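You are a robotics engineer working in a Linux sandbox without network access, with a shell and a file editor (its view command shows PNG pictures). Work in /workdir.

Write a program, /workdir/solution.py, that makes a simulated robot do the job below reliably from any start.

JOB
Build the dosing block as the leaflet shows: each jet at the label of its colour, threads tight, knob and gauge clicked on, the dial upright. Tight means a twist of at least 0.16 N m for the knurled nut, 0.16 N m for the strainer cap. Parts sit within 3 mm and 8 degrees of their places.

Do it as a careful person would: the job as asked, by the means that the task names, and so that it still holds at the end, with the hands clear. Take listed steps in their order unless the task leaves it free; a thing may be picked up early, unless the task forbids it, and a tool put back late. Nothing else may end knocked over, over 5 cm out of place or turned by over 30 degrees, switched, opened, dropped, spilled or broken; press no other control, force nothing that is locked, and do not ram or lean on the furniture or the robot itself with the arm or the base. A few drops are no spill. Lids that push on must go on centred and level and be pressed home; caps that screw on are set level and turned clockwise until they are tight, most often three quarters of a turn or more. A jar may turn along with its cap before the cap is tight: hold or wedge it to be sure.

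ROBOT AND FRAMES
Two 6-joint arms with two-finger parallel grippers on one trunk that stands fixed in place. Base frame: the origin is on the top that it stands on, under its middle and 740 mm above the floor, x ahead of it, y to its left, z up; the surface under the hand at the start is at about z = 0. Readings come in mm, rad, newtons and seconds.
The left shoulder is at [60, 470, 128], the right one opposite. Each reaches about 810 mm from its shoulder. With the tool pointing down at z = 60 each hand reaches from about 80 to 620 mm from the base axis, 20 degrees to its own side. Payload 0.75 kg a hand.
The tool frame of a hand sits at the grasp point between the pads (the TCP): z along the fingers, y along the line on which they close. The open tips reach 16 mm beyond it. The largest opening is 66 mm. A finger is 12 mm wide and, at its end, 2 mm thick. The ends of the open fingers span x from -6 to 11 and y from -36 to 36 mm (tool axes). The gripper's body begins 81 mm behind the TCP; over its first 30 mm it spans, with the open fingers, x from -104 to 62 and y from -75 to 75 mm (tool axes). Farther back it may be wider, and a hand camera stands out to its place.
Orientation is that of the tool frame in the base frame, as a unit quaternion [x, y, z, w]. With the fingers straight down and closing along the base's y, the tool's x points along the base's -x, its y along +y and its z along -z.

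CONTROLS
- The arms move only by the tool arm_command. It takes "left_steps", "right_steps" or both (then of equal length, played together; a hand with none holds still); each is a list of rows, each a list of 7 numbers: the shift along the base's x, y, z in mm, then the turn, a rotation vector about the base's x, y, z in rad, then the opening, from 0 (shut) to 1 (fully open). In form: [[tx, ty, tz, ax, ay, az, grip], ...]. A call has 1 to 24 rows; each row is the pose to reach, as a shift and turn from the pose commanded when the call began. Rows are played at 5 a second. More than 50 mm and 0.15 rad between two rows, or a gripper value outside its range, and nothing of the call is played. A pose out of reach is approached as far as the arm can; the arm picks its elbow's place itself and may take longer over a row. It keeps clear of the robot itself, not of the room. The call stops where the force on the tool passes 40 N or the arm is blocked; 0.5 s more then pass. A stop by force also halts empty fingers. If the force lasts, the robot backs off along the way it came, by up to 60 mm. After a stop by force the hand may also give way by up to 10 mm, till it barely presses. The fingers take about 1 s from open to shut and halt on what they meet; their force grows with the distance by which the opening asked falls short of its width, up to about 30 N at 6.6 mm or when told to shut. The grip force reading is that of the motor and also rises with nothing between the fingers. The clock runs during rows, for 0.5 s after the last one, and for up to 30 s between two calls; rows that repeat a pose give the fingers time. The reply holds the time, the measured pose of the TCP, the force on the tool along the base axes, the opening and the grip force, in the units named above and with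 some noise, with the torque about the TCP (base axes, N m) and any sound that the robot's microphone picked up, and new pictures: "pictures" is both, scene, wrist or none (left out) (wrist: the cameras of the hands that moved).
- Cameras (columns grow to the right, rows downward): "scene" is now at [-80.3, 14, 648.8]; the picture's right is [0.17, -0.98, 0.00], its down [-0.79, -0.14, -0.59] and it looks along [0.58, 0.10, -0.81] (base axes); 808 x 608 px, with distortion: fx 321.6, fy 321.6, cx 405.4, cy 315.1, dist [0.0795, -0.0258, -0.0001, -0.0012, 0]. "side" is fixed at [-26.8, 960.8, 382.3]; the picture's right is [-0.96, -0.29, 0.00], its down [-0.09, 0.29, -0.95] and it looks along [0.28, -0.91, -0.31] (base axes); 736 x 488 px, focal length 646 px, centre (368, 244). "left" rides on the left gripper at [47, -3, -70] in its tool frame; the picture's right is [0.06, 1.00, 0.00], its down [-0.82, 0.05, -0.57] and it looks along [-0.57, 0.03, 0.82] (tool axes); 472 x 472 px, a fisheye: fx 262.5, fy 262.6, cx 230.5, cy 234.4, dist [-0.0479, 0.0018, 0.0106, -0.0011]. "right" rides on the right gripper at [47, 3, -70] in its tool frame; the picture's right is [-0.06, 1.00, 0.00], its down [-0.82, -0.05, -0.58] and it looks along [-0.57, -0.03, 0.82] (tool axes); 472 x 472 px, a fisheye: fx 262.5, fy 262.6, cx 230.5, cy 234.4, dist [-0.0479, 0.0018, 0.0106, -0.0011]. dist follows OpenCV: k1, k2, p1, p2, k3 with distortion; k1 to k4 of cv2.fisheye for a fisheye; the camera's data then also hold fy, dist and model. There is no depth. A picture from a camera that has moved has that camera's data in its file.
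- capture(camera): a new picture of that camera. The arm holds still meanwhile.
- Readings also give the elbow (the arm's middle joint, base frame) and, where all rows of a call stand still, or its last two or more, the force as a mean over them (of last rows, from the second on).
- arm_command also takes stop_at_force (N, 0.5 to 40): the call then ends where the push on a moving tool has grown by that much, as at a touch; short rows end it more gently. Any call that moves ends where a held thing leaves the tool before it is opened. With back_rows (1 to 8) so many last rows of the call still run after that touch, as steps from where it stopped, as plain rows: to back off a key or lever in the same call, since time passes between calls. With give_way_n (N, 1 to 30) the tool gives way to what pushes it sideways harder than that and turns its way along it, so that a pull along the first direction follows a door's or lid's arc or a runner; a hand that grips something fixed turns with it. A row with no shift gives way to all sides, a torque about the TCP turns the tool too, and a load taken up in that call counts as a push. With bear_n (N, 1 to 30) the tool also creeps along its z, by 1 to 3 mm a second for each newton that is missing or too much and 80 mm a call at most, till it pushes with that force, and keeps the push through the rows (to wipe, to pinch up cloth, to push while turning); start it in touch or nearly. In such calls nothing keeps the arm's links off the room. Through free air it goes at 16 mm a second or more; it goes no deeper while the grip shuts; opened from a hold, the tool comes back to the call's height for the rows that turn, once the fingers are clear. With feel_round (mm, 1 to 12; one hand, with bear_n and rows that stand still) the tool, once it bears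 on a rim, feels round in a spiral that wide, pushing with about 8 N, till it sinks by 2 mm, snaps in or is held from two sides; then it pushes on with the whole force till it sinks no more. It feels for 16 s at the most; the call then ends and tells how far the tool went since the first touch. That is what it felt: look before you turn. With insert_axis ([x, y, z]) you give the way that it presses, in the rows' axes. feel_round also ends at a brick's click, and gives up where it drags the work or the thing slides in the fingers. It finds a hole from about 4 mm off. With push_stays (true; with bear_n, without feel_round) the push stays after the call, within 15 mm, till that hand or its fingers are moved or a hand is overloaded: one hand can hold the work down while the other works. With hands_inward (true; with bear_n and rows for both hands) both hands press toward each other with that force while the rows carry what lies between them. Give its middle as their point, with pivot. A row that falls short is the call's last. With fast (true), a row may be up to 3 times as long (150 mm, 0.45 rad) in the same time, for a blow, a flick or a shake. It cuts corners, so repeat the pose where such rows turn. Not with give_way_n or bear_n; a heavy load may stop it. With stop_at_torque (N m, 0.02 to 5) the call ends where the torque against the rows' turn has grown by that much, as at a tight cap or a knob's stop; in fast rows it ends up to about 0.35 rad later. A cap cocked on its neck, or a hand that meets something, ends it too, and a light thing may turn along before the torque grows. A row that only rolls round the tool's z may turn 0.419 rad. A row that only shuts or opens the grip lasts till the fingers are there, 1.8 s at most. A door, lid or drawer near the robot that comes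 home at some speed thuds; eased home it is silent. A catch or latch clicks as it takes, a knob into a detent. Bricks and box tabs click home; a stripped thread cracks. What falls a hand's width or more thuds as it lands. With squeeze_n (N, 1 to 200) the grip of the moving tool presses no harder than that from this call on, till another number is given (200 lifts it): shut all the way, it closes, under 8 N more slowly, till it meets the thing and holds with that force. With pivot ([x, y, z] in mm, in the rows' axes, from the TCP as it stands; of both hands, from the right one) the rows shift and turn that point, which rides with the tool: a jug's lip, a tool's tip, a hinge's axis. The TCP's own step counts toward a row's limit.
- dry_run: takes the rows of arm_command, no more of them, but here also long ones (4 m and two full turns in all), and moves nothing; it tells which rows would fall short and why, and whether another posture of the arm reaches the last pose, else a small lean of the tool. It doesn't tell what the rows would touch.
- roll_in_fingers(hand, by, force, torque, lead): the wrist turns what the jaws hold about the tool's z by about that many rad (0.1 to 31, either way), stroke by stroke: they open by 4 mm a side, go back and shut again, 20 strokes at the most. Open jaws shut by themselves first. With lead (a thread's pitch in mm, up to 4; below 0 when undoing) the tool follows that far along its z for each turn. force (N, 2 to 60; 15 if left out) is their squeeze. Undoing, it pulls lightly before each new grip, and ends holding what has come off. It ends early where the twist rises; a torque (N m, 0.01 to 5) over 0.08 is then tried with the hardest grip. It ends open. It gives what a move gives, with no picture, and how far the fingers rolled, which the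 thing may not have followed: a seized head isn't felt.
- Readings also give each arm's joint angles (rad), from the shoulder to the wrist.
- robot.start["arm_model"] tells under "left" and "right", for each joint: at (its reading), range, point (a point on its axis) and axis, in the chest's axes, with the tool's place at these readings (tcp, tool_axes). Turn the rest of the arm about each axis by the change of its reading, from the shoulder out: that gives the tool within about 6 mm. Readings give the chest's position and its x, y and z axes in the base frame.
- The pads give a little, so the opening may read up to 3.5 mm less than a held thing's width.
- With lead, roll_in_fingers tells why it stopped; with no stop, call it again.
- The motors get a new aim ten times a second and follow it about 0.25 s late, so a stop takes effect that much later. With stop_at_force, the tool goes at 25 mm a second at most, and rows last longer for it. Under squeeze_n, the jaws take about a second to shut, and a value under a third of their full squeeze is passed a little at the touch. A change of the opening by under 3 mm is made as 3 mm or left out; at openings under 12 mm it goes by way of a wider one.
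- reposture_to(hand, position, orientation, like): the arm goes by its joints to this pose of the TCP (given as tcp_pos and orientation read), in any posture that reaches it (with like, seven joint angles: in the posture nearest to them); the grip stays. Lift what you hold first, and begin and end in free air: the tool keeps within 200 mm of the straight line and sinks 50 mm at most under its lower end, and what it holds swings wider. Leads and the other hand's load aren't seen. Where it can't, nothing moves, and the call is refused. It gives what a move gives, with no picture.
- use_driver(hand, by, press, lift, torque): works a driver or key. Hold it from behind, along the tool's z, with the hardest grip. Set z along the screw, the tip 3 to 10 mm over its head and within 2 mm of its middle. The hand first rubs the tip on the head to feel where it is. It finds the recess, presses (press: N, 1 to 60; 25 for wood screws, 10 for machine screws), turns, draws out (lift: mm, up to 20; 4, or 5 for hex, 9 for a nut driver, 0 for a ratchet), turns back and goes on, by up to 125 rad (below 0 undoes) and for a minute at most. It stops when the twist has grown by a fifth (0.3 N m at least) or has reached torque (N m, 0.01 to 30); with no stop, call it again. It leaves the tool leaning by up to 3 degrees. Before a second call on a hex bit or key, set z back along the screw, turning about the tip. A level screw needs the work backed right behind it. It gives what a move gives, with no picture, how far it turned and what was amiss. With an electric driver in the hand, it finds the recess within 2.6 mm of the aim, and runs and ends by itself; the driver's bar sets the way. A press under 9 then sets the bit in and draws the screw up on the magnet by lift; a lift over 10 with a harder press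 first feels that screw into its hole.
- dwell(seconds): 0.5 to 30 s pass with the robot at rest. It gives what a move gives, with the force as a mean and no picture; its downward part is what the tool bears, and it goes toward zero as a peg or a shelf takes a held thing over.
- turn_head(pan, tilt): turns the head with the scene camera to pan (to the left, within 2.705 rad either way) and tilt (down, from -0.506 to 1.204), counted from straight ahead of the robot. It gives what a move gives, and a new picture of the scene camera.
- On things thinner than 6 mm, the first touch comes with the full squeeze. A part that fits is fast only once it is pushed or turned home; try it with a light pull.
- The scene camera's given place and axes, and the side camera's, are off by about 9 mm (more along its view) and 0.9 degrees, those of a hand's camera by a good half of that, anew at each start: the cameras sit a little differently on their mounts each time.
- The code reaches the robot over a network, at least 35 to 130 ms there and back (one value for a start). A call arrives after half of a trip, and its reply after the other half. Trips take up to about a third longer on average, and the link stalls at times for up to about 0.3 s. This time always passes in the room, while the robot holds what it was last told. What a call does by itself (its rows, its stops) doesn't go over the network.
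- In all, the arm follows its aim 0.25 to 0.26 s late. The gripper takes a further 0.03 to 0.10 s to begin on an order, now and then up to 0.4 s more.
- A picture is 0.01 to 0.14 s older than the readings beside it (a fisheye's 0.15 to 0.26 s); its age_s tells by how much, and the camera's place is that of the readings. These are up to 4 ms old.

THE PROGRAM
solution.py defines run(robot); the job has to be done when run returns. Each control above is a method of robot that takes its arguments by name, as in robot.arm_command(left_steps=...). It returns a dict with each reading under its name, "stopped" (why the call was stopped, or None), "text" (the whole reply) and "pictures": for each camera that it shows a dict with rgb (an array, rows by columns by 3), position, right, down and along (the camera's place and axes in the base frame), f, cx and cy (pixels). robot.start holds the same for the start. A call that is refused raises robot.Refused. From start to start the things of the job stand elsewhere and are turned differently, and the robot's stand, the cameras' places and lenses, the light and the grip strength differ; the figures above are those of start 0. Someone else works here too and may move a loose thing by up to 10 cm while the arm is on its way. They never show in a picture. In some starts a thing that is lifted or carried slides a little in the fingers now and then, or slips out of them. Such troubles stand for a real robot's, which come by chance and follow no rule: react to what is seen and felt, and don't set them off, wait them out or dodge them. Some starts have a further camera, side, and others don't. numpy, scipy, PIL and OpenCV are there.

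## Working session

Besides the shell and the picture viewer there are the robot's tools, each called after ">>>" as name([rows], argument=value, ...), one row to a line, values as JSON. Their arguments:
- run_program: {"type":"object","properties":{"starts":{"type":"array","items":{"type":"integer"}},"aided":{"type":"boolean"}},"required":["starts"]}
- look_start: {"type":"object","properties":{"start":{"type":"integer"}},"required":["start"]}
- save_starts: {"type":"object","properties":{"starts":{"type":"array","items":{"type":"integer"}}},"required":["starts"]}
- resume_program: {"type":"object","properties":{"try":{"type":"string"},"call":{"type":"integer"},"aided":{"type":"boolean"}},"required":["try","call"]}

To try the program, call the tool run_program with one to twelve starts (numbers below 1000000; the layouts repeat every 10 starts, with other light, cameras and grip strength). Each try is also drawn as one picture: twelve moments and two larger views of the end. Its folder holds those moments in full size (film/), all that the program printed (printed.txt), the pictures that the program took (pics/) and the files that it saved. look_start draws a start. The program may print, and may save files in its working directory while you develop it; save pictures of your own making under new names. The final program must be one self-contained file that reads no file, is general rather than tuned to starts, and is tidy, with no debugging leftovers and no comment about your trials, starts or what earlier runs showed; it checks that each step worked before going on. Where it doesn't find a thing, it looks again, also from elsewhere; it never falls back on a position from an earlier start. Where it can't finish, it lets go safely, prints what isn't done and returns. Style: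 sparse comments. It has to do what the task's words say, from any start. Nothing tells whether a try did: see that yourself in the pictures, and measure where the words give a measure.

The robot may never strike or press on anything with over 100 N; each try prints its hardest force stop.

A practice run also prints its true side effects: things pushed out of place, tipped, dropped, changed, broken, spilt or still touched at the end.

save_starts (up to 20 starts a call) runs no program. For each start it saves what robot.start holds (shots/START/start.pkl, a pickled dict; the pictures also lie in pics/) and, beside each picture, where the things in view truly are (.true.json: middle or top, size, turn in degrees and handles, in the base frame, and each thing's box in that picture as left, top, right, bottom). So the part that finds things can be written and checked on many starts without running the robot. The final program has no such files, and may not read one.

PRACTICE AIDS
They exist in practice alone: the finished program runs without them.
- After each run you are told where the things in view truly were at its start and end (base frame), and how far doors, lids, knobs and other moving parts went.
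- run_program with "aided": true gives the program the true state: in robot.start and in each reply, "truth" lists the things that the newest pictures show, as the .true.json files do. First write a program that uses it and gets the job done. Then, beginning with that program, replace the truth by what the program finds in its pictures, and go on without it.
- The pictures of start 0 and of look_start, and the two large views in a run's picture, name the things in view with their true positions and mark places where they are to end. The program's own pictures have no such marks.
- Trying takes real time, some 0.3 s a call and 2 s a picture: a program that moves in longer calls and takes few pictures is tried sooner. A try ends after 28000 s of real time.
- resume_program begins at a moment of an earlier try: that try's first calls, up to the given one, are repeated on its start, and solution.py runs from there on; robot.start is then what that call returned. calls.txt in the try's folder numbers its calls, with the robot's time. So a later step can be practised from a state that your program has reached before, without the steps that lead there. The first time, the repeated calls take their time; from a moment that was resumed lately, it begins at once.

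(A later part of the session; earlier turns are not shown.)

```bash
cd /workdir/dev; cat p4_job.py | sed -n 1,520p
```

```text
# ---------------------------------------------------------------- the bench

TABLE = 2.0


def hand_points(gap):
    """Points on the outside of the fingers and of the hand's body, in the tool's frame."""
    fingers = [finger_hull(gap, side, np.arange(0, 61, 6)) for side in (1, -1)]
    boxes = (((40, 62), (-18, 18), -72), ((-104, -40), (-25, 25), -85), ((-40, 40), (-75, 75), -81))
    faces = [[[x, y, z] for x in np.linspace(*xs, 5) for y in np.linspace(*ys, 7)] for xs, ys, z in boxes]
    return np.concatenate(fingers), np.concatenate(faces)


def distance_to(points, pose, layers):
    local = pose.inv()(points)
    across = np.linalg.norm(local[..., :2], axis=-1)
    return np.min([np.hypot((across - radius).clip(0), np.maximum(bottom - local[..., 2], local[..., 2] - top).clip(0))
                   for radius, bottom, top in layers], 0)


def clutter(view, points):
    """How sharply the picture's colour changes at these points: a tray's rim or an unknown thing."""
    around = points[..., None, :] + 1.2 * np.array([EX, -EX, EY, -EY])
    colours = view.colours(around)
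    change = abs(colours[..., ::2, :] - colours[..., 1::2, :]).sum((-1, -2)) / (colours.sum(-1).mean(-1) + 60)
    return change * view.sees(around).all(-1)


class Bench:
    """What is where."""

    def __init__(self, block, arms):
        self.block = block
        self.robot_parts = [(Pose(arm.chain.shoulder * [1, 1, 0]), [(108, 0, 100)]) for arm in arms] + [(Pose(), [(60, 0, 700)])]
        self.loose, self.done, self.views, self.misses = [], [], [], []

    @property
    def fitted(self):
        return [Thing(step.kind, self.block.pose * pose) for step, pose in self.done]

    def beyond_block(self, point):
        return float(np.max(abs(self.block.pose.inv()(point)[:2]) - [125, 78]))

    def forget(self, thing):
        self.loose = [other for other in self.loose if other is not thing]

    def observe(self, view, centre, half, sought=None):
        """Notes the loose things that the picture shows. The sought kind may lie anyhow, also on the block."""
        def on_table(point):
            return (self.beyond_block(point) > 0 and apart(point, view.pose.p) < 1.5 * view.pose.p[2]
                    and all(distance_to(point, *part) > 0 for part in self.robot_parts))

        def on_block(point):
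            return self.beyond_block(point) <= -10 and all(apart(point, thing.middle) > 20 for thing in self.fitted)

        found = [thing for kind in KINDS for thing in detect(view, kind, centre, half, TABLE, on_table, kind is sought)]
        if sought:
            found += detect(view, sought, centre, half, self.block.pose(DECK * EZ)[2], on_block, True)
        fresh = []
        for thing in sorted(found, key=lambda thing: -thing.merit):
            def distinct(other):
                return apart(other.middle, thing.middle) > 0.8 * (other.kind.radius + thing.kind.radius)

            if all(map(distinct, fresh)) and sum(apart(miss, thing.middle) < 12 for miss in self.misses) < 3:
                fresh.append(thing)
                self.loose = [*filter(distinct, self.loose), thing]
        say(" observed", [(t.kind.name, *t.middle.round().astype(int).tolist(), round(t.score, 2), round(t.pose.tilt, 1)) for t in fresh])  #D
        return fresh

    def see_block(self, view, held=()):
        """Refines the block's pose. Tells whether the picture shows it there."""
        start, sharp = self.block.pose, view.scale(self.block.pose(DECK * EZ))
        for reaches in ((4, 3, 2, 1.5), (2, 1.5, 1.5)):
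            match = align(view, self.block.outline(view, [*self.fitted, *held]), view.pose.p * [1, 1, 0] + DECK * EZ,
                          (3, 3, 3, 0.01, 0.01, 0.02), [max(1.5, mm * sharp) for mm in reaches])
            self.block.pose = match.motion * self.block.pose
        say("block", match.score, match.seen, self.block.pose.minus(start) * [1, 1, 1, 57.3, 57.3, 57.3])  #D
        remember(block=self.block.pose)  #D
        if match.score < 0.5:
            self.block.pose = start
        return match.score >= 0.5

    def clearance(self, tool, gap, but=None):
        """The least distance between the hand and anything known."""
        fingers, body = map(tool, hand_points(gap))
        points = np.r_[fingers, body]
        solids = [(thing.pose, thing.kind.layers) for thing in self.loose + self.fitted
                  if thing is not but and norm(thing.pose.p - tool.p) < 220]
        solids += [(self.block.pose * pose, layers) for pose, layers in BOSSES] + self.robot_parts
        block = np.linalg.norm((abs(self.block.pose.inv()(points)) - [113, 67, DECK]).clip(0), axis=1)
        return min(body[:, 2].min() - 8, block.min(), *(distance_to(points, *solid).min() for solid in solids))

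    def clear_above(self, tool, gap):
        while self.clearance(tool, gap) < 10 and tool.p[2] < CRUISE:
            tool = tool.up(8)
        return tool

    def free_spots(self, near):
        """Bare, flat places on the table, the best first."""
        points = grid(np.array([250.0, near[1], 1]), 220, 2.5)
        disc = cv2.getStructuringElement(cv2.MORPH_ELLIPSE, (29, 29))
        rough = np.min([cv2.dilate(cv2.blur(np.where(view.sees(points), clutter(view, points), 1), (2, 2)), disc)
                        for view in self.views], 0)
        options = []
        for point, roughness in zip(points[::5, ::5].reshape(-1, 3), rough[::5, ::5].ravel()):
            room = min(self.beyond_block(point) + 15, norm(point) - 75, 470 - point[0],
                       *(apart(thing.middle, point) - thing.kind.radius for thing in self.loose))
            if room > 45 and roughness < 0.3:
                options.append((20 * max(roughness, 0.05) + apart(point, near) / 400 - min(room, 75) / 30, point))
        spots = []
        for cost, point in sorted(options, key=lambda option: option[0]):
            if all(apart(point, spot) > 30 for _, spot in spots):
                spots.append((cost, point))
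        return spots


# ---------------------------------------------------------------- picking up and putting down

SLIDES = ((0, 0, 0), (0, 6, 0), (0, 12, 0), (3.5, 0, 0), (-3.5, 0, 0), (0, 0, 0.17), (0, 0, -0.17), (0, 0, 0.38), (0, 0, -0.38))


def askew(held):
    """The angle between a held part's axis and the fingers."""
    return np.pi - held.tilt


def grasps(thing, awkward):
    """Tool poses in which the fingers close on the thing's held layer."""
    kind, tilt = thing.kind, thing.pose.tilt
    if tilt < 0.2:
        for yaw, lean in itertools.product(SPINS, (0, 0.17, -0.17, 0.35, -0.35) if awkward else (0,)):
            R = rot(yaw * EZ) @ rot(lean * EY) @ DOWN
            tips = kind.tips + (kind.height - 8 - kind.tips) * abs(lean) / 0.45
            yield Pose(thing.pose(tips * EZ) - R @ [0 if kind in (NUT, CAP) else PAD, 0, TIP], R)
        return
    _, bottom, top = kind.layers[kind.held]
    middle = thing.pose((bottom + top) / 2 * EZ if kind is not TAIL else 20 * EZ)
    for yaw in SPINS[::2] if tilt > 2.9 else bearing(thing.pose.axis) + np.array([0, np.pi]):
        for lean in (0, 0.35, -0.35, 0.7, -0.7, 0.8, -0.8, 0.9, -0.9):
            R = rot(yaw * EZ) @ rot(lean * EY) @ DOWN
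            room = middle[2] - thing.lowest - 2 - (TIP_FRONT - PAD) * abs(np.sin(lean))
            yield Pose(middle - R @ [PAD, 0, TIP - min(8, room / np.cos(lean))], R)


class Hand(Arm):
    """An arm that finds, grips and stands things on the bench."""

    bench = load = None
    liking = 0.0  # the angle of the last joint at which it prefers to grip

    def survey(self, turn, reach, sought=None):
        turn *= -np.sign(self.chain.shoulder[1])
        self.look_down(self.chain.shoulder + reach * heading(turn), turn, sought)

    def look_down(self, point, yaw, sought=None):
        pose = self.leaned(Pose([point[0], point[1], 190], rot(yaw * EZ) @ DOWN))
        if pose is not None:
            self.open()
            self.travel(pose)
            view = self.look()
            self.bench.views = [*self.bench.views[-11:], view]
            self.bench.observe(view, view.pose.p * [1, 1, 0], 250, sought)

    def hover(self, thing, R):
        pose = Pose([*thing.middle[:2], max(76, thing.middle[2] + thing.kind.height / 2 + 48)], R)
        return self.leaned(self.bench.clear_above(pose, FULL_GAP))

    def rate(self, thing, tool, view):
        """The cost of a grasp."""
        kind, gap, joints = thing.kind, thing.kind.width + 14, self.solve(tool)
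        if joints is None:
            return np.inf
        slant, room = askew(tool.inv() * thing.pose), self.bench.clearance(tool, gap, thing)
        cost = 0.1 * abs(joints[5] - self.liking) + 0.05 * abs(joints[5] - self.joints[5])
        cost += 0.4 * max(0, 9 - room) + 5 * (room < 2)
        if thing.pose.tilt < 0.2:
            cost += 4 * (np.pi - tool.tilt)
        else:
            cost += slant + (slant > 0.8) * (4 + 1.5 * (np.pi - tool.tilt) * (thing.pose.tilt < 2.2))
        if view is not None:
            low = tool(np.concatenate([hand_points(width)[0] for width in np.arange(kind.width + 2, gap + 3, 3)]))
            low = low[low[:, 2] < 17] * [1, 1, 0] + 9 * EZ
            if len(low):
                cost += 4 * np.mean(clutter(view, low) * ~hidden(low, view.pose.p, thing.pose, kind.layers, 2))
        return cost

    def grasp_for(self, thing, view=None, extra=lambda held: 0):
        """The cost and the tool's pose of the best grasp. With a view, it is also tried in a dry run."""
        if self.hover(thing, rot(bearing(thing.middle - self.chain.shoulder) * EZ) @ DOWN) is None:
            return np.inf, None
        options = []
        for awkward in (False, True):
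            rated = [(self.rate(thing, tool, view), tool) for tool in grasps(thing, awkward)]
            options = sorted(((cost + extra(tool.inv() * thing.pose), tool) for cost, tool in rated if cost < np.inf),
                             key=lambda option: option[0])
            if not awkward and thing.pose.tilt < 0.2 and cheapest(rated)[0] > 2:
                continue
            for cost, tool in options[:40 if awkward else 4]:
                if view is None or self.reaches(tool, thing.kind.width + 14):
                    return cost, tool
        return np.inf, None

    def recognise(self, thing, view):
        """The thing as a close picture shows it, or another of its kind, or None."""
        kind = thing.kind
        self.bench.forget(thing)
        seen = [other for other in self.bench.observe(view, thing.middle, 120, kind) if other.kind is kind]
        if not seen:
            seen = [other for other in settle(view, [Thing(kind, thing.pose)])
                    if other.merit > 0.48 and other.colour_share(view) > 0.25 and other.right_way_round(view)]
            self.bench.loose += seen
        return min(seen, key=lambda other: apart(other.middle, thing.middle), default=None)

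    def inspect(self, thing, extra):
        """Looks at a loose thing from close above. Returns it as seen, and its grasp."""
        kind, tool = thing.kind, self.grasp_for(thing)[1]
        for attempt in range(4):
            hover = tool and self.hover(thing, swing(tool.axis, -EZ) @ tool.R)
            if hover is None:
                self.bench.forget(thing)
                self.bench.misses.append(thing.middle)
                raise Trouble(f"the {self.side} hand cannot get at the {kind.name}")
            if attempt and apart(thing.middle, self.pose.p) < 14 and (attempt > 2 or abs(tool.minus(self.pose)[5]) < 0.6):
                return thing, tool
            self.open()
            self.travel(hover, hover.p[2] if apart(hover.p, self.pose.p) < 15 else CRUISE)
            view = self.look()
            thing = self.recognise(thing, view)
            if thing is None:
                break
            thing.refine(view, self.bench.loose)
            tool = self.grasp_for(thing, view, extra)[1]
            say("seen", kind.name, thing.pose.p, thing.pose.tilt * 57.3, thing.score, bearing(thing.pose.R[:, 0]) * 57.3)  #D
            remember(things=[(kind.name, thing.pose)])  #D
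        raise Trouble(f"the {kind.name} is not where it was seen")

    def pick(self, thing, tool):
        """Grips and lifts the thing."""
        kind = thing.kind
        self.set_gap(kind.width + 14 - 6 * any(apart(miss, thing.middle) < 12 for miss in self.bench.misses))
        if np.pi - tool.tilt > 0.2:
            self.travel(tool.up(kind.radius + 20), tool.p[2] + 80)
            before = thing.middle
            thing.fit(self.look(), (2, 2, 1, 0.02, 0.02, 0.05), (3, 2, 1.5, 1))
            say("leaned look", thing.score, thing.middle - before, askew(tool.inv() * thing.pose) * 57.3)  #D
            remember(things=[(kind.name, thing.pose)])  #D
            tool = Pose(tool.p + (thing.middle - before) * (thing.score > 0.5), tool.R)
        self.approach(tool, np.array([PAD, 0, TIP]))
        self.relax()
        self.bench.forget(thing)
        held = self.pose.inv() * thing.pose
        short = self.pose.p[2] - tool.p[2]
        if short < 5:
            self.set_gap(0)
        say("gripped", self.gap, held.p, "short", short)  #D
        if short >= 5 or not -4.5 < self.gap - kind.width < 2.5:
            self.bench.misses.append(thing.middle)
            self.bench.loose.append(thing)
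            raise Trouble(f"the fingers missed the {kind.name}")
        self.load = Thing(kind, Pose([held.p[0], 0, held.p[2]], swing(held.axis, unit(held.axis * [1, 0, 1])) @ held.R))
        self.move(self.pose.up(45), 12)

    def holds(self):
        return self.load is not None and self.gap > self.load.kind.width - 5

    def see_load(self):
        """Refines the held thing's pose in the hand. Returns the picture."""
        view = self.look()
        if not self.holds():
            raise Trouble(f"the {self.load.kind.name} slipped out of the fingers")
        kind, before, in_hand = self.load.kind, self.load.pose, view.at(self.mount)
        radius, bottom, top = kind.layers[kind.held]
        around = in_hand.project(before(np.r_[circle((bottom - 8) * EZ, radius + 7).points, circle(top * EZ, radius + 7).points]))
        in_hand.free = cv2.fillConvexPoly(view.free.copy(), cv2.convexHull(around.round().astype(np.int32)), 1)
        trials, expected = [], None
        for aside, drop, tilt in SLIDES:
            trial = Thing(kind, about(np.array([PAD, 0, TIP - 5]), np.array([aside, 0, drop, 0, tilt, 0])) * before)
            play = 0.04 if tilt else 0.03 * (kind.height / 40) ** 2
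            trial.fit(in_hand, (2, 0.7, 3, 0.01, play, 1e-4), (3, 2.5, 2, 1.5))
            trial.fit(in_hand, (1, 0.5, 1.5, 0.005, play / 2, 1e-4), (1, 0.7, 0.5))
            shown = in_hand.sees(trial.outline(in_hand).points).sum()
            expected = expected or max(shown, 1)
            trials.append((0.06 * (bool(trials) + bool(tilt)) - trial.score * min(1, shown / expected), trial))
        self.load = cheapest(trials)[1]
        say("held", [round(t.score, 2) for _, t in trials], self.load.pose.p, "moved", self.load.pose.minus(before) * [1, 1, 1, 57.3, 57.3, 57.3], "axis", self.load.pose.axis * 57.3)  #D
        remember(things=[(kind.name, self.pose * self.load.pose)])  #D
        return view

    def release(self):
        self.relax()
        thing = Thing(self.load.kind, self.pose * self.load.pose)
        self.set_gap(thing.kind.width + 13)
        self.load = None
        self.move(self.pose.up(50), 12)
        return thing

    def resting_poses(self, spot):
        """Poses for the held thing on that spot: standing if the hand can do that, else lying."""
        held = self.load.pose
        for spin in SPINS:
            if askew(held) < 0.9:
                yield Pose(spot, rot(spin * EZ))
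            else:
                R = rot(spin * EZ) @ DOWN @ held.R
                thing = Thing(self.load.kind, Pose(R=swing(R[:, 2], unit(R[:, 2] * [1, 1, 0])) @ R))
                yield Pose(spot - thing.middle * [1, 1, 0] - thing.lowest * EZ, thing.pose.R)

    def resting_place(self, taker):
        """Where to put the held thing so that the taker can grip it well."""
        kind, options = self.load.kind, []
        near = np.array([200.0, 0, 0]) if taker is not self else (self.pose.p + [200, 0, 0]) / 2
        for rank, spot in self.bench.free_spots(near):
            here = []
            for goal in self.resting_poses(spot):
                tool = goal * self.load.pose.inv()
                joints = self.solve(tool)
                if joints is not None and self.solve(tool.up(40)) is not None:
                    room = self.bench.clearance(tool, kind.width + 14)
                    here.append((rank + 0.1 * abs(joints[5]) + 0.4 * max(0, 12 - room) + 9 * (room < 2), goal))
            here = here[::2] if askew(self.load.pose) >= 0.9 else sorted(here, key=lambda option: option[0])[:1]
            options += [(cost + taker.grasp_for(Thing(kind, goal))[0], goal) for cost, goal in here]
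            if rank + 1.0 > cheapest(options)[0] or len(options) > 80:
                break
        cost, goal = cheapest(options)
        if cost == np.inf:
            raise Trouble("there is no free place on the table")
        say("spot", goal.p, goal.axis, cost)  #D
        return goal

    def put_down(self, taker):
        for _ in range(3):
            goal = self.resting_place(taker)
            hover = goal.up(35) * self.load.pose.inv()
            self.travel(self.leaned(hover) or hover)
            view = self.see_load()
            carried = Thing(self.load.kind, self.pose * self.load.pose)
            others = [thing for thing in self.bench.observe(view, goal.p, 60) if apart(thing.middle, goal.p) < 45]
            for thing in others:
                if thing.kind is carried.kind or hidden(thing.middle[None], view.pose.p, carried.pose, carried.kind.layers, 4)[0]:
                    self.bench.forget(thing)
            if not any(thing in self.bench.loose for thing in others):
                break
        held = self.load.pose
        if not self.approach(goal.up(9) * held.inv(), held.p):
            self.lower(goal.up(-9) * held.inv(), held.p, push=2.5, stride=1.5)
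        thing = self.release()
        thing.score = 1.0
        self.bench.loose.append(thing)
        say("put down", thing.pose.p, thing.pose.axis * 57.3)  #D


# ---------------------------------------------------------------- the job

WRIST_END, LEAD, THREAD, TIGHT = 2.55, 1.5, 17.0, 0.23


@dataclass
class Step:
    """A part and its place. Heights are those of its foot, in the block's frame."""
    kind: Kind
    site: np.ndarray
    clear: float       # top of what stands there before it
    entry: float       # where it would land on a rim if it were off centre
    seat: float
    fastening: str = None
    travel: float = 0.0  # how far fastening takes it down

    @property
    def rest(self):
        return self.seat + self.travel


def plan(colours):
    rim = PORTS[0][2]
    shoulder = rim + VALVE.height - VALVE.layers[0][2]
    jet_seat = shoulder - JETS["red"].layers[0][2]
    jet_top, pin_top, sieve_seat = jet_seat + JETS["red"].height, SPINDLE[2] + 12, DECK + 5
    return [*(Step(VALVE, port, rim, rim, shoulder - VALVE.height) for port in PORTS),
            *(Step(JETS[colour], port, shoulder, shoulder, jet_seat) for colour, port in zip(colours, PORTS)),
            *(Step(TAIL, port, jet_top, jet_top, shoulder) for port in PORTS),
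            *(Step(NUT, port, shoulder + TAIL.height, shoulder + TAIL.layers[0][2], rim - 7.6, "screw", 4.8) for port in PORTS),
            Step(STRAINER, STRAINER_PORT, STRAINER_PORT[2], STRAINER_PORT[2], sieve_seat),
            Step(CAP, STRAINER_PORT, sieve_seat + STRAINER.height, sieve_seat + STRAINER.height, STRAINER_PORT[2] - 7.6, "screw", 4.8),
            Step(GAUGE, SOCKET, SOCKET[2], SOCKET[2], SOCKET[2] - 10.2, "click", 1.6),
            Step(KNOB, SPINDLE, pin_top, pin_top, SPINDLE[2] + 0.3, "click", 1.6)]


class Job:
    def __init__(self, robot):
        self.robot = robot
        self.hands = [Hand(robot, "left"), Hand(robot, "right")]
        self.bench, self.steps, self.last_seen = None, [], None

    @property
    def block(self):
        return self.bench.block

    def use(self, hand):
        for other in self.hands:
            if other is not hand:
                other.park()
        return hand

    # ------------------------------------------------------------ finding

    def spot_block(self, fresh):
        """The block as the head's camera shows it."""
        if not fresh:
            score, block = find_block(View(self.robot.start["pictures"]["scene"]), np.array([300.0, 0, 0]), 260)
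            if score > 0.6:
                return block
        for hand in self.hands:
            hand.park()
        for pan in (0.2, -0.3, 0.6):
            picture = self.robot.turn_head(pan=pan, tilt=1.0)["pictures"]["scene"]
            score, block = find_block(View(picture), np.array([300.0, 0, 0]), 300)
            if score > 0.5:
                return block
        raise Trouble("the dosing block is not to be seen")

    def prepare(self, fresh):
        if self.bench and not fresh:  #D
            return  #D
        block = self.spot_block(fresh)
        self.bench, self.steps = Bench(block, self.hands), plan(block.colours)
        self.hands.sort(key=lambda hand: norm(hand.chain.shoulder - block.pose.p))
        for hand in self.hands:
            hand.bench = self.bench
            calibrate(self.use(hand), block, known=hand is not self.hands[0])
            for turn, reach in ((0.6, 450), (0.8, 290), (0.1, 320)):
                hand.survey(turn, reach)
        say("loose", [(t.kind.name, *t.pose.p.round().astype(int).tolist()) for t in self.bench.loose])  #D

    def find_block_again(self, hand):
        last = self.block.pose
        for yaw, height in ((0, 240), (1.6, 240), (-1.6, 280)):
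            yaw += bearing(last.p - hand.chain.shoulder)
            hand.travel(hand.leaned(Pose(last.p * [1, 1, 0] + height * EZ, rot(yaw * EZ) @ DOWN), 1.0) or hand.pose)
            view = hand.look()
            _, block = find_block(view, last.p, 130, colours=self.block.colours)
            if block is not None:
                self.block.pose = Pose([*block.pose.p[:2], last.p[2]], rot(bearing(block.pose.R[:, 0]) * EZ))
                if self.bench.see_block(view):
                    return
            self.block.pose = last
        raise Trouble("the dosing block is not to be seen")

    def search(self, kind):
        """Looks round more and more widely, and pauses after each look."""
        yield
        for point in [] if self.last_seen is None else [self.last_seen]:
            hand = self.use(min(self.hands, key=lambda hand: norm(hand.chain.shoulder - point)))
            for turn in (0, 2.1, -2.1):
                yield hand.look_down(point, bearing(point - hand.chain.shoulder) + turn, kind)
        for hand in self.hands:
            for turn, reach in ((0.1, 320), (0.6, 450), (0.8, 290), (0.1, 470), (1.1, 450), (-0.1, 400), (1.3, 330), (0.85, 560)):
                yield self.use(hand).survey(turn, reach, kind)

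    def find(self, kind):
        for _ in self.search(kind):
            for thing in sorted((thing for thing in self.bench.loose if thing.kind is kind), key=lambda thing: -thing.merit):
                if any(hand.grasp_for(thing)[1] is not None for hand in self.hands):
                    self.last_seen = thing.middle
                    return thing
        raise Trouble(f"no {kind.name} is to be found within reach")

    def fetch(self, fitter, step):
        """Gets the step's part upright into the fitter's fingers."""
        for _ in range(6):
            for hand in self.hands:
                if hand is fitter and hand.load and askew(hand.load.pose) < 0.2:
                    return
                if hand.load:
                    hand.put_down(fitter)
            thing = self.find(step.kind)
            hand = self.use(min(self.hands, key=lambda hand: hand.grasp_for(thing)[0] + 6 * (hand is not fitter)))
            turned = step.kind is GAUGE and hand is fitter
            hand.pick(*hand.inspect(thing, lambda held: turned and min(9, self.spin_for(hand, step, held)[0] / 2)))
        raise Trouble(f"the {step.kind.name} cannot be gripped upright")

    # ------------------------------------------------------------ fitting

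    def tool_for(self, step, held, height, spin):
        """The tool's pose with the part's foot at that height over its place."""
        tops = [pose(done.kind.height * EZ) for done, pose in self.bench.done if done.site is step.site]
        middle = (tops[-1] + step.site) / 2 if tops and not step.fastening else step.site
        return self.block.pose * Pose([middle[0], middle[1], height], rot(spin * EZ)) * held.inv()

    def spin_for(self, hand, step, held):
        """The cost and the angle of the part's turn with which the camera sees the block best."""
        options = []
        for spin in [0.0] if step.kind is GAUGE else SPINS:
            tool = self.tool_for(step, held, step.seat, spin)
            joints = hand.solve(tool)
            if joints is not None:
                eye = self.block.pose.inv()(tool(hand.mount.p))
                cost = norm(eye[:2] * [0.6, 1]) / 40 + max(0, abs(joints[5]) - 2.2)
                cost += 0.4 * max(0, 6 - self.bench.clearance(tool.up(3), step.kind.width + 10))
                options.append((cost + (step.fastening == "screw") * max(0, joints[5] - 0.8), spin))
        return cheapest(options)

    def fitter_for(self, step):
        for hand in self.hands:
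            point = self.block.pose([*step.site[:2], step.entry + 40])
            if hand.solve(Pose(point, rot(bearing(point - hand.chain.shoulder) * EZ) @ DOWN)) is not None:
                return hand
        raise Trouble("the block is out of reach")

    def foot(self, hand):
        """The height of the held part's foot on the block."""
        return self.block.pose.inv()(hand.pose(hand.load.pose.p))[2]

    def insert(self, hand, step):
        """Sets the held part into its place, and keeps hold of it."""
        spin = self.spin_for(hand, step, hand.load.pose)[1]
        if spin is None:
            hand.put_down(hand)
            raise Trouble(f"the {step.kind.name} has to be gripped another way")
```

```bash
cd /workdir/dev; cat p4_job.py | sed -n 520,710p
```

```text
            raise Trouble(f"the {step.kind.name} has to be gripped another way")
        hover = self.tool_for(step, hand.load.pose, step.clear + 22, spin)
        hand.travel(hand.leaned(hover) or hover)
        view = hand.see_load()
        held = hand.load.pose
        if hand.load.score < 0.45 or askew(held) > 0.2:
            hand.put_down(hand)
            raise Trouble(f"the {step.kind.name} has shifted in the fingers")
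        if not self.bench.see_block(view, [Thing(step.kind, hand.pose * held)]):
            self.find_block_again(hand)
            raise Trouble("the block has been moved")
        touched = hand.approach(self.tool_for(step, held, step.clear + 3, spin), held.p)
        for height, stride in ((step.entry + 2, 6), (step.entry - 3, 1.5), (step.rest - 6, 3.5)):
            touched = touched or hand.lower(self.tool_for(step, held, height, spin), held.p, stride=stride)
        say("foot", self.block.pose.inv()(hand.pose(held.p)) - [*step.site[:2], step.rest], touched, "drag", hand.drag)  #D
        if touched and hand.holds() and step.rest + 3.5 < self.foot(hand) < step.entry + 4:
            hand.play(np.zeros((4, 6)), bear_n=8, feel_round=3)
            say("felt", self.foot(hand) - step.rest, hand.reply["text"][:200])  #D
        if not touched or not hand.holds() or self.foot(hand) > step.rest + 3.5:
            raise Trouble(f"the {step.kind.name} did not go into its place")

    def stroke(self, hand, turned, twists):
        """Turns the held part on by one stroke of the wrist. Tells whether it became tight."""
        while hand.joints[5] > 0.2 - WRIST_END:
            angle, free = min(0.9, hand.joints[5] + WRIST_END), np.median(twists)
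            late = turned + WRIST_END - hand.joints[5] + angle > THREAD
            feed = -LEAD * angle / (2 * np.pi) + np.clip(0.15 * (hand.force[2] - (2.0 if turned else 5.0)), -0.6, 0.6)
            reply = hand.roll(angle, np.r_[feed * EZ, 0, 0, 0], 0.06 if late else 0.14, stop_at_torque=0.14)
            say(" turn", turned + WRIST_END - hand.joints[5], hand.twist, hand.force, self.foot(hand), hand.pose.axis[:2] * 57.3)  #D
            twists.append(hand.twist)
            nudges = 6 * bool(reply["stopped"])
            while (nudges > 0 or hand.twist > free + 0.1) and hand.joints[5] > -0.25 - WRIST_END:
                before, nudges = hand.twist, nudges - 1
                hand.roll(0.025 if before < free + TIGHT else 0.005)
                say(" nudge", hand.joints[5], hand.twist, hand.force, self.foot(hand))  #D
                if min(before, hand.twist) > free + TIGHT:
                    say("tight", before, hand.twist, free, "turned", turned + WRIST_END - hand.joints[5], "foot", self.foot(hand))  #D
                    return True
        return False

    def screw(self, hand, step):
        """Turns the part tight, stroke by stroke."""
        hand.relax()
        twists, turned = [], 0.0
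        part = hand.pose * hand.load.pose
        place = Pose(part(step.kind.tips * EZ) + TIP * EZ, self.block.pose.R @ DOWN)
        while turned < 2.5 * THREAD:
            hand.set_gap(step.kind.width + 13)
            hand.unwind(WRIST_END, place)
            twists.append(max(0.03, abs(hand.twist)))
            hand.load.pose = hand.pose.inv() * part
            hand.set_gap(0)
            if not hand.holds():
                break
            tight = self.stroke(hand, turned, twists)
            turned += WRIST_END - hand.joints[5]
            if tight:
                early = turned < 2 * WRIST_END
                hand.roll(-turned if early else -0.06)
                if not early:
                    return
                break
            part, place = hand.pose * hand.load.pose, Pose(hand.pose.p, place.R)
        if hand.shift(np.r_[15 * EZ, 0, 0, 0], 2, stop_at_force=10)["stopped"]:
            hand.release()
        raise Trouble(f"the {step.kind.name} does not get tight")

    def press(self, hand, depth):
        """Pushes down till something snaps in, but no deeper than that."""
        start = hand.pose.p[2]
        for _ in range(30):
            if "snap" in hand.sounds or hand.force[2] > 35 or hand.pose.p[2] < start - depth:
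                break
            hand.play([[0, 0, -1.5, 0, 0, 0]])
            say(" press", hand.force, hand.pose.p[2] - start, hand.sounds)  #D
        return "snap" in hand.sounds

    def click(self, hand, step):
        """Pushes the part home: in the grip, and with the shut fingertips if it slides in the grip."""
        snapped = self.press(hand, step.travel + 3)
        hand.release()
        for _ in range(2):
            if not snapped:
                hand.set_gap(0)
                top = self.block.pose([*step.site[:2], step.rest + step.kind.height])
                tool = Pose(top - hand.pose.R @ [PAD, 0, TIP], hand.pose.R)
                if hand.approach(tool.up(4), np.zeros(3)) or hand.lower(tool.up(-6), np.zeros(3), stride=1.5):
                    snapped = self.press(hand, step.travel + 3)
                hand.relax()
                hand.move(hand.pose.up(35), 12)
        if not snapped:
            print(f"the {step.kind.name} was pressed home, but no click was heard")

    def check(self, hand, step):
        """Looks whether the part sits in its place."""
        seat = Pose([*step.site[:2], step.seat])
        hand.open()
        for turn in (0, 1.2, -2.4):
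            if turn:
                hand.travel(hand.leaned(Pose(hand.pose.p, rot(turn * EZ) @ hand.pose.R)) or hand.pose, hand.pose.p[2] + 20)
            view = hand.look()
            if not self.bench.see_block(view, [Thing(step.kind, self.block.pose * seat)]) and turn:
                self.find_block_again(hand)
                view = hand.look()
            thing = Thing(step.kind, self.block.pose * seat)
            thing.fit(view, (1.5, 1.5, 3, 0.03, 0.03, 1e-4), (3, 2, 1.5, 1, 0.7), self.bench.fitted)
            pose = self.block.pose.inv() * thing.pose
            off = pose.minus(seat)
            say("PLACED", step.kind.name, thing.score, off * [1, 1, 1, 57.3, 57.3, 57.3])  #D
            remember(things=[(step.kind.name, thing.pose)])  #D
            if thing.score > 0.5 and norm(off[:2]) < 3 and abs(off[2]) < 3 and norm(off[3:]) < 0.13:
                self.bench.done.append((step, pose))
                return
        if step.fastening:
            print(f"the {step.kind.name} is fast, but the pictures do not confirm its place")
            self.bench.done.append((step, seat))
            return
        self.last_seen = self.block.pose(step.site)
        if thing.score > 0.5:
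            thing.score = 1.0
            self.bench.loose.append(thing)
        raise Trouble(f"the {step.kind.name} does not sit in its place")

    def fit(self, step, attempt):
        hand = self.fitter_for(step)
        for other in self.hands:
            other.liking = 1.3 * ((attempt + 1) % 3 - 1)
        if hand.load and attempt % 2 == 0:
            hand.put_down(hand)
        self.fetch(hand, step)
        hand.sounds = ""
        self.insert(self.use(hand), step)
        checkpoint(self)  #D
        if step.fastening == "click":
            self.click(hand, step)
        else:
            if step.fastening == "screw":
                self.screw(hand, step)
            hand.release()
        self.check(hand, step)

    def recover(self):
        """Gets the hands clear of the work, with what they still hold."""
        for hand in self.hands:
            if hand.load:
                hand.set_gap(0)
                if not hand.holds():
                    hand.load, self.last_seen = None, hand.pose.p
            if not hand.load and hand.grip == 0:
                hand.set_gap(hand.gap + 12)
            hand.rise(CRUISE)

    def persist(self, action, tries):
        for attempt in range(tries):
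            try:
                if attempt:
                    self.recover()
                return action(attempt)
            except (Trouble, self.robot.Refused) as trouble:
                print(f"attempt {attempt + 1}: {trouble}")
        raise Trouble("gave up")

    def withdraw(self, _):
        for hand in self.hands:
            if hand.load:
                self.use(hand).put_down(hand)
        for hand in self.hands:
            hand.park()

    def work(self):
        try:
            self.persist(self.prepare, 4)
            for step in self.steps[len(self.bench.done):]:
                checkpoint(self)  #D
                self.persist(functools.partial(self.fit, step), 12)
        except Trouble:
            left = [step.kind.name for step in self.steps[len(self.bench.done):]] if self.bench else ["everything"]
            print("not done:", ", ".join(left))
        try:
            self.recover()
            self.persist(self.withdraw, 3)
        except Trouble:
            print("the hands could not be withdrawn")


def run(robot):
    Job(robot).work()
```

```bash
cd /workdir/dev; cat p2_arm.py
```

```text
# ---------------------------------------------------------------- arms

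JOINTS = [0, 1, 3, 4, 5, 6]
FULL_GAP, TIP = 66.0, 16.0
TIP_FRONT, TIP_BACK = 7.9, -1.65
PAD = (TIP_FRONT + TIP_BACK) / 2
CRUISE = 180.0


def finger_edges(gap):
    parts = []
    for side in (1, -1):
        front, back = (np.array([x, side * gap / 2, TIP]) for x in (TIP_FRONT, TIP_BACK))
        parts += [line(front, back, -side * EY, 5, LIGHTER),
                  line(back, back + [-12.2, side * 3.2, -36], -side * EY, 14, LIGHTER),
                  line(front + [0, side * 3.1, 0], front + [5.1, side * 10.8, -22], EX + EZ, 14, LIGHTER)]
    return Edges.join(parts)


def finger_hull(gap, side, rises):
    """Points round a finger's cross-sections, at these distances from its tip."""
    return np.array([[x, side * (gap / 2 + y), TIP - h] for h in rises
                     for x in np.linspace(TIP_FRONT + 0.3 * h, TIP_BACK - 0.38 * h, 4) for y in (0, 3 + 0.4 * h)])


class Chain:
    """The joints of one arm."""

    def __init__(self, start, side):
        model = start["arm_model"][side]
        chest = Pose(start["chest position"], np.array(start["chest axes"]).T)
        self.at, self.range = np.array(model["at"])[JOINTS], np.array(model["range"])[JOINTS]
        self.points = chest(np.array(model["point"])[JOINTS])
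        self.axes = unit(np.array(model["axis"])[JOINTS] @ chest.R.T)
        self.tool = chest * Pose(model["tcp"], Rotation.from_matrix(np.array(model["tool_axes"]).T).as_matrix())
        self.shoulder = self.points[0]

    def forward(self, joints):
        """The tool's pose and its change with each joint."""
        link, axes, points = Pose(), [], []
        for axis, point, turn in zip(self.axes, self.points, joints - self.at):
            axes.append(link.R @ axis)
            points.append(link(point))
            R = rot(axis * turn)
            link = link * Pose(point - R @ point, R)
        pose = link * self.tool
        return pose, np.r_[np.cross(axes, pose.p - points).T, np.transpose(axes)]

    def inverse(self, target):
        """The joint angles for a pose, or None where it is out of reach."""
        joints = self.at.copy()
        joints[0] += self.axes[0, 2] * wrap(bearing(target.p - self.shoulder) - bearing(self.tool.p - self.shoulder))
        pose, slope = self.forward(joints)
        joints[5] += bearing(pose.R.T @ target.R[:, 0]) * np.sign(slope[3:, 5] @ pose.axis)
        for _ in range(16):
            pose, slope = self.forward(joints)
            step = np.linalg.lstsq(slope, target.minus(pose), rcond=None)[0]
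            joints += step * min(1, 0.4 / max(abs(step).max(), 1e-9))
            if abs(step).max() < 1e-5:
                joints[5] = wrap(joints[5])
                inside = (joints > self.range[:, 0] + 0.08) & (joints < self.range[:, 1] - 0.08)
                return joints if inside.all() and joints[2] > 0.36 else None
        return None


class Arm:
    """An arm with its hand and camera. Poses are true ones, as far as it is calibrated."""

    def __init__(self, robot, side):
        self.robot, self.side = robot, side
        self.chain = Chain(robot.start, side)
        self.errors = np.zeros(11)
        self.gain, self.sounds = np.ones(3), ""
        self.note(robot.start)
        self.grip, self.drag, self.slant = self.gap, 4.0, np.zeros(3)
        self.mount = self.nominal = None

    def note(self, reply):
        self.reply = reply
        self.joints = np.array(reply[self.side + "_joint angles"])[JOINTS]
        self.read = Pose(reply[self.side + "_tcp_pos"], Rotation.from_quat(reply[self.side + "_orientation"]).as_matrix())
        self.gap = reply[self.side + "_opening"]
        self.force = np.array(reply[self.side + "_ft_force"])
        self.twist = -float(self.read.axis @ reply[self.side + "_wrist_torque"])
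        self.sounds += reply.get("heard", "")
        return reply

    def correction(self, joints, errors):
        """From the read pose to the true one, by the joints' offsets, their sag and the base's shift."""
        pose, slope = self.chain.forward(joints)
        bent = joints + errors[:6]
        bent[1:3] += errors[6:8] * slope[2, 1:3] / 400
        return Pose(errors[8:]) * self.chain.forward(bent)[0] * pose.inv()

    @property
    def pose(self):
        return self.correction(self.joints, self.errors) * self.read

    def solve(self, target):
        """The joint readings at which the tool is at the target, or None."""
        joints = self.joints
        for _ in range(2):
            joints = self.chain.inverse(self.correction(joints, self.errors).inv() * target)
            if joints is None:
                break
        return joints

    def leaned(self, target, most=0.7):
        """The pose with the least outward lean that makes it reachable, or None."""
        across = heading(bearing(target.p - self.chain.shoulder) - np.pi / 2)
        for lean in np.arange(0, most + 0.01, 0.04):
            pose = Pose(target.p, rot(across * lean) @ target.R)
            if self.solve(pose) is not None:
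                return pose
        return None

    def play(self, steps, grip=None, **options):
        """Plays shifts and turns, each counted from the present command."""
        self.grip = self.grip if grip is None else float(np.clip(grip, 0, FULL_GAP))
        rows = [[*map(float, step), self.grip / FULL_GAP] for step in steps]
        return self.note(self.robot.arm_command(**{self.side + "_steps": rows}, **options))

    def shift(self, step, stride=30.0, **options):
        count = int(max(1, np.ceil(norm(step[:3]) / stride), np.ceil(norm(step[3:]) / 0.12)))
        for rows in np.array_split(np.arange(count), -(-count // 20)):
            reply = self.play([step * (i + 1) / count for i in range(len(rows))], **options)
            if reply["stopped"]:
                break
        return reply

    def error(self, target):
        """The shift and turn that the readings have to make for the tool to be at the target."""
        return (self.read * self.pose.inv() * target).minus(self.read)

    def move(self, target, stride=30.0):
        if self.shift(self.error(target), stride)["stopped"]:
            raise Trouble(f"the {self.side} arm was stopped on its way")

    def rise(self, height):
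        for _ in range(5):
            if self.pose.p[2] > height - 12:
                return
            target = self.pose.up(height - self.pose.p[2])
            if self.solve(target) is None:
                target = self.pose.up(40) if self.pose.p[2] < 125 and self.solve(self.pose.up(40)) is not None else self.leaned(target)
            self.move(target or self.pose.up(20))

    def path(self, target, count):
        """The poses on the way there by the joints, which keeps them within their ranges."""
        end = self.solve(target)
        if end is None:
            raise Trouble(f"the {self.side} arm cannot reach there")
        return [self.chain.forward(joints)[0] for joints in np.linspace(self.joints, end, count + 1)]

    def sweep(self, target):
        path, last = self.path(target, 8), self.read
        steps = np.array([a.minus(b) for a, b in zip(path, path[1:])])
        path = self.path(target, int(8 * np.linalg.norm(steps.reshape(8, 2, 3) / [[36], [0.125]], axis=2).max()) + 1)
        for first in range(1, len(path), 20):
            rows = path[first:first + 20]
            if self.play([pose.minus(last) for pose in rows])["stopped"]:
                raise Trouble(f"the {self.side} arm was stopped on its way")
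            last = rows[-1]

    def reaches(self, target, gap):
        """Whether the tool can come down to the target without meeting the robot itself."""
        above = self.leaned(target.up(max(40, self.pose.p[2] - target.p[2]))) or target
        steps = [pose.minus(self.read) for pose in self.path(above, 4)[1:]] + [self.error(target.up(-2))]
        rows = [[*map(float, step), min(1.0, gap / FULL_GAP)] for step in steps]
        return "fall short" not in self.robot.dry_run(**{self.side + "_steps": rows})["text"]

    def travel(self, target, height=CRUISE):
        self.rise(height)
        self.sweep(self.leaned(target.up(max(0, height - target.p[2]))) or target)
        if target.p[2] < height:
            self.move(target)

    def park(self):
        rest = Pose(self.chain.shoulder * [1, 1, 0] + [260, 0, 230], DOWN)
        if norm(rest.p - self.pose.p) > 60:
            self.travel(rest, 220)

    def lower(self, target, point, push=6.0, stride=14.0):
        """Lowers the tool in shortening steps and steers the given point of it by the readings.
        Tells whether it touched something before it got there."""
        for count in range(60):
            error = np.r_[target(point) - self.pose(point), target.minus(self.pose)[3:]]
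            say("  lower", error * [1, 1, 1, 57.3, 57.3, 57.3], self.force, self.drag)  #D
            if error[2] > -0.7 or "out of reach" in self.reply["text"] and count > 8:
                break
            step = error * [0.7, 0.7, 0, 0.4, 0.4, 0.4]
            step[:3] -= np.cross(step[3:], self.pose.R @ point)
            step[2] = -np.clip(-0.55 * error[2], 1.2 if norm(error[:2]) < 0.8 else 0.6, stride)
            if self.play([step])["stopped"] or self.force[2] > self.drag + push:
                return True
        return False

    def approach(self, target, point):
        """Comes down through free air, and notes the drag of the joints on the way."""
        forces = []
        while self.pose.p[2] > target.p[2] + 5 and len(forces) < 12:
            error = target.minus(self.pose)
            self.move(self.pose.plus(error * [0.9, 0.9, 0.65, 0.7, 0.7, 0.7]), 14)
            forces.append(self.force[2])
            if self.force[2] > 17:
                return True
        self.drag = float(np.clip(max(forces[-2:], default=self.drag), 1, 9))
        return self.lower(target, point)

    def relax(self):
        """Takes the push off what the tool bears on."""
        for _ in range(20):
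            if self.force[2] < self.drag + 2:
                break
            self.play([[0, 0, np.clip((self.force[2] - self.drag) / 5, 0.8, 3), 0, 0, 0]])

    def roll(self, angle, step=np.zeros(6), rate=0.14, **options):
        """Turns the tool clockwise about its commanded axis, which slants from the read one."""
        axis = unit(self.read.axis + self.slant)
        shares = np.linspace(0, 1, int(abs(angle) / rate) + 2)[1:]
        return self.play([np.r_[step[:3] * t, rotvec(rot(step[3:] * t) @ rot(axis * angle * t))] for t in shares], **options)

    def unwind(self, joint, place):
        """Rolls the free tool till its last joint reads so, keeps it in that place, and learns the slant."""
        for _ in range(8):
            angle = float(np.clip(self.joints[5] - joint, -1.4, 1.4))
            step = np.r_[0.7 * (place.p - self.pose.p), 0.6 * rotvec(swing(self.pose.axis, place.axis))]
            say("  unwind", angle, step * [1, 1, 1, 57.3, 57.3, 57.3], self.slant * 57.3)  #D
            if abs(angle) < 0.2 and norm(step[:3] * [1, 1, 0.5]) < 0.8 and norm(step[3:]) < 0.008:
                break
            before = self.read.axis
            if self.roll(angle * (abs(angle) > 0.2), step)["stopped"]:
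                raise Trouble(f"the {self.side} hand was stopped in turning")
            if abs(angle) > 0.8:
                drift = self.read.axis - rot(step[3:]) @ before
                self.slant = self.slant + 0.5 * np.linalg.lstsq(rot(before * angle) - np.eye(3), drift, rcond=1e-3)[0]

    def set_gap(self, gap):
        self.play(np.zeros((3, 6)), gap)

    def open(self):
        if self.grip < FULL_GAP:
            self.set_gap(FULL_GAP)

    def look(self):
        picture = self.play(np.zeros((2, 6)), pictures="wrist")["pictures"][self.side]
        view = View(picture, self.gain)
        if self.nominal is None:
            self.mount = self.nominal = self.read.inv() * view.pose
        self.read.R = view.pose.R @ self.nominal.R.T
        in_hand = view.at(self.mount)
        view.free[int(view.middle[1] + 0.45 * view.focal[1]):] = 0
        for side in (1, -1):
            corners = in_hand.project(finger_hull(self.gap - 1.5, side, np.arange(-1, 70, 5)))
            cv2.fillConvexPoly(view.free, cv2.convexHull(corners.round().astype(np.int32)), 0)
        return view.at(self.pose * self.mount)


# ---------------------------------------------------------------- calibration

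ARM_SPREAD = [0.02, 0.02, 0.03, 0.03, 0.05, 0.05, 0.006, 0.006, 1, 1, 1]
MOUNT_SPREAD = [5, 5, 5, 0.012, 0.012, 0.012]


def weights(info, floor):
    return np.linalg.cholesky(np.linalg.inv(np.linalg.pinv(info) + np.diag(floor) ** 2)).T


class Calibration:
    """Fits an arm's errors and its camera's mount to pictures of the block and of the fingers."""

    def __init__(self, arm, block, known):
        self.arm, self.block, self.home = arm, block, block.pose
        self.spread = np.r_[ARM_SPREAD, MOUNT_SPREAD, [0.5, 0.5, 0.2, 1e-3, 1e-3, 2e-3] if known else [50, 50, 0.2, 1e-3, 1e-3, 0.2]]
        self.shots, self.views, self.fingers = [], [], None

    def add(self, view):
        arm = self.arm
        score, seen = find_block(view, self.block.pose.p, 60, colours=self.block.colours)
        say("calibration picture", score)  #D
        if score > 0.5:
            match = align(view, seen.outline(view), seen.pose.p, (5, 5, 5, 0.05, 0.05, 0.05), (2, 1.5, 1.5))
            self.shots.append((arm.joints, arm.read, view.pose.inv() * match.motion * seen.pose,
                               weights(match.info, [0.3] * 3 + [0.002] * 3)))
            self.views.append(view)
            self.fit()

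    def add_fingers(self):
        view = self.views[0].at(self.arm.mount)
        view.rgb = np.max([v.rgb for v in self.views], 0)
        view.free = np.ones_like(view.free)
        match = align(view, finger_edges(self.arm.gap), np.zeros(3), (4, 4, 4, 0.01, 0.01, 0.01), (14, 10, 7, 4, 3, 2, 2))
        say("fingers", match.score, match.motion.minus(Pose()) * [1, 1, 1, 57.3, 57.3, 57.3])  #D
        if match.score > 0.7:
            self.fingers = match.motion.inv() * self.arm.mount, weights(match.info, [0.5] * 3 + [0.004] * 3)
            self.fit()

    def unpack(self, x):
        x = x * self.spread
        return x[:11], self.arm.nominal.plus(x[11:17]), self.home.plus(x[17:])

    def misfit(self, x):
        errors, mount, block = self.unpack(x)
        rows = [weight @ (self.arm.correction(joints, errors) * read * mount * seen).minus(block)
                for joints, read, seen, weight in self.shots]
        if self.fingers:
            seen, weight = self.fingers
            rows.append(weight @ (mount * seen.inv()).minus(Pose()))
        return np.concatenate([x, *rows])

    def fit(self):
        result = least_squares(self.misfit, np.zeros(len(self.spread)), loss="soft_l1", f_scale=3)
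        self.arm.errors, self.arm.mount, self.block.pose = self.unpack(result.x)
        self.error = float(np.sqrt(np.mean(result.fun[len(self.spread):] ** 2)))
        say("fit", self.error, self.arm.errors[:8] * 1000, self.arm.errors[8:], (result.x * self.spread)[11:] * ([1, 1, 1, 57.3, 57.3, 57.3] * 2))  #D


def calibrate(arm, block, known):
    """Looks at the block from several sides. Unless it is known, the block's pose is fitted too."""
    if not known:
        block.pose = Pose(block.pose.p * [1, 1, 0], rot(bearing(block.pose.R[:, 0]) * EZ))
    calibration = Calibration(arm, block, known)
    arm.open()
    arm.errors = np.zeros(11)
    for roll, out, aside, distance in ((0, 0, 0, 170), (1.2, 0.3, 0, 150), (2.4, 0, 0.25, 130), (0.6, 0.1, -0.3, 110),
                                       (-0.6, 0.35, 0.2, 110), (-2.4, 0.15, 0, 130), (-1.3, 0, -0.2, 150), (0, 0, 0, 100)):
        middle = block.pose(DECK * EZ)
        azimuth = bearing(middle - arm.chain.shoulder)
        for lean in np.arange(out, 1.0, 0.08):
            R = rot(azimuth * EZ) @ rot([aside, -lean, 0]) @ rot(roll * EZ) @ DOWN
            pose = Pose(middle - R[:, 2] * distance / R[2, 2] ** 2, R)
            if arm.solve(pose) is not None:
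                arm.travel(pose, 140 if calibration.shots else CRUISE)
                calibration.add(arm.look())
                break
        if len(calibration.shots) == 1:
            arm.gain = arm.gain * block.white_balance(calibration.views[0].at(arm.pose * arm.mount))
    if len(calibration.shots) < 5:
        raise Trouble(f"the {arm.side} hand's camera does not find the block")
    calibration.add_fingers()
    if calibration.error > 1.6:
        raise Trouble(f"the {arm.side} hand's pictures of the block do not agree")
```

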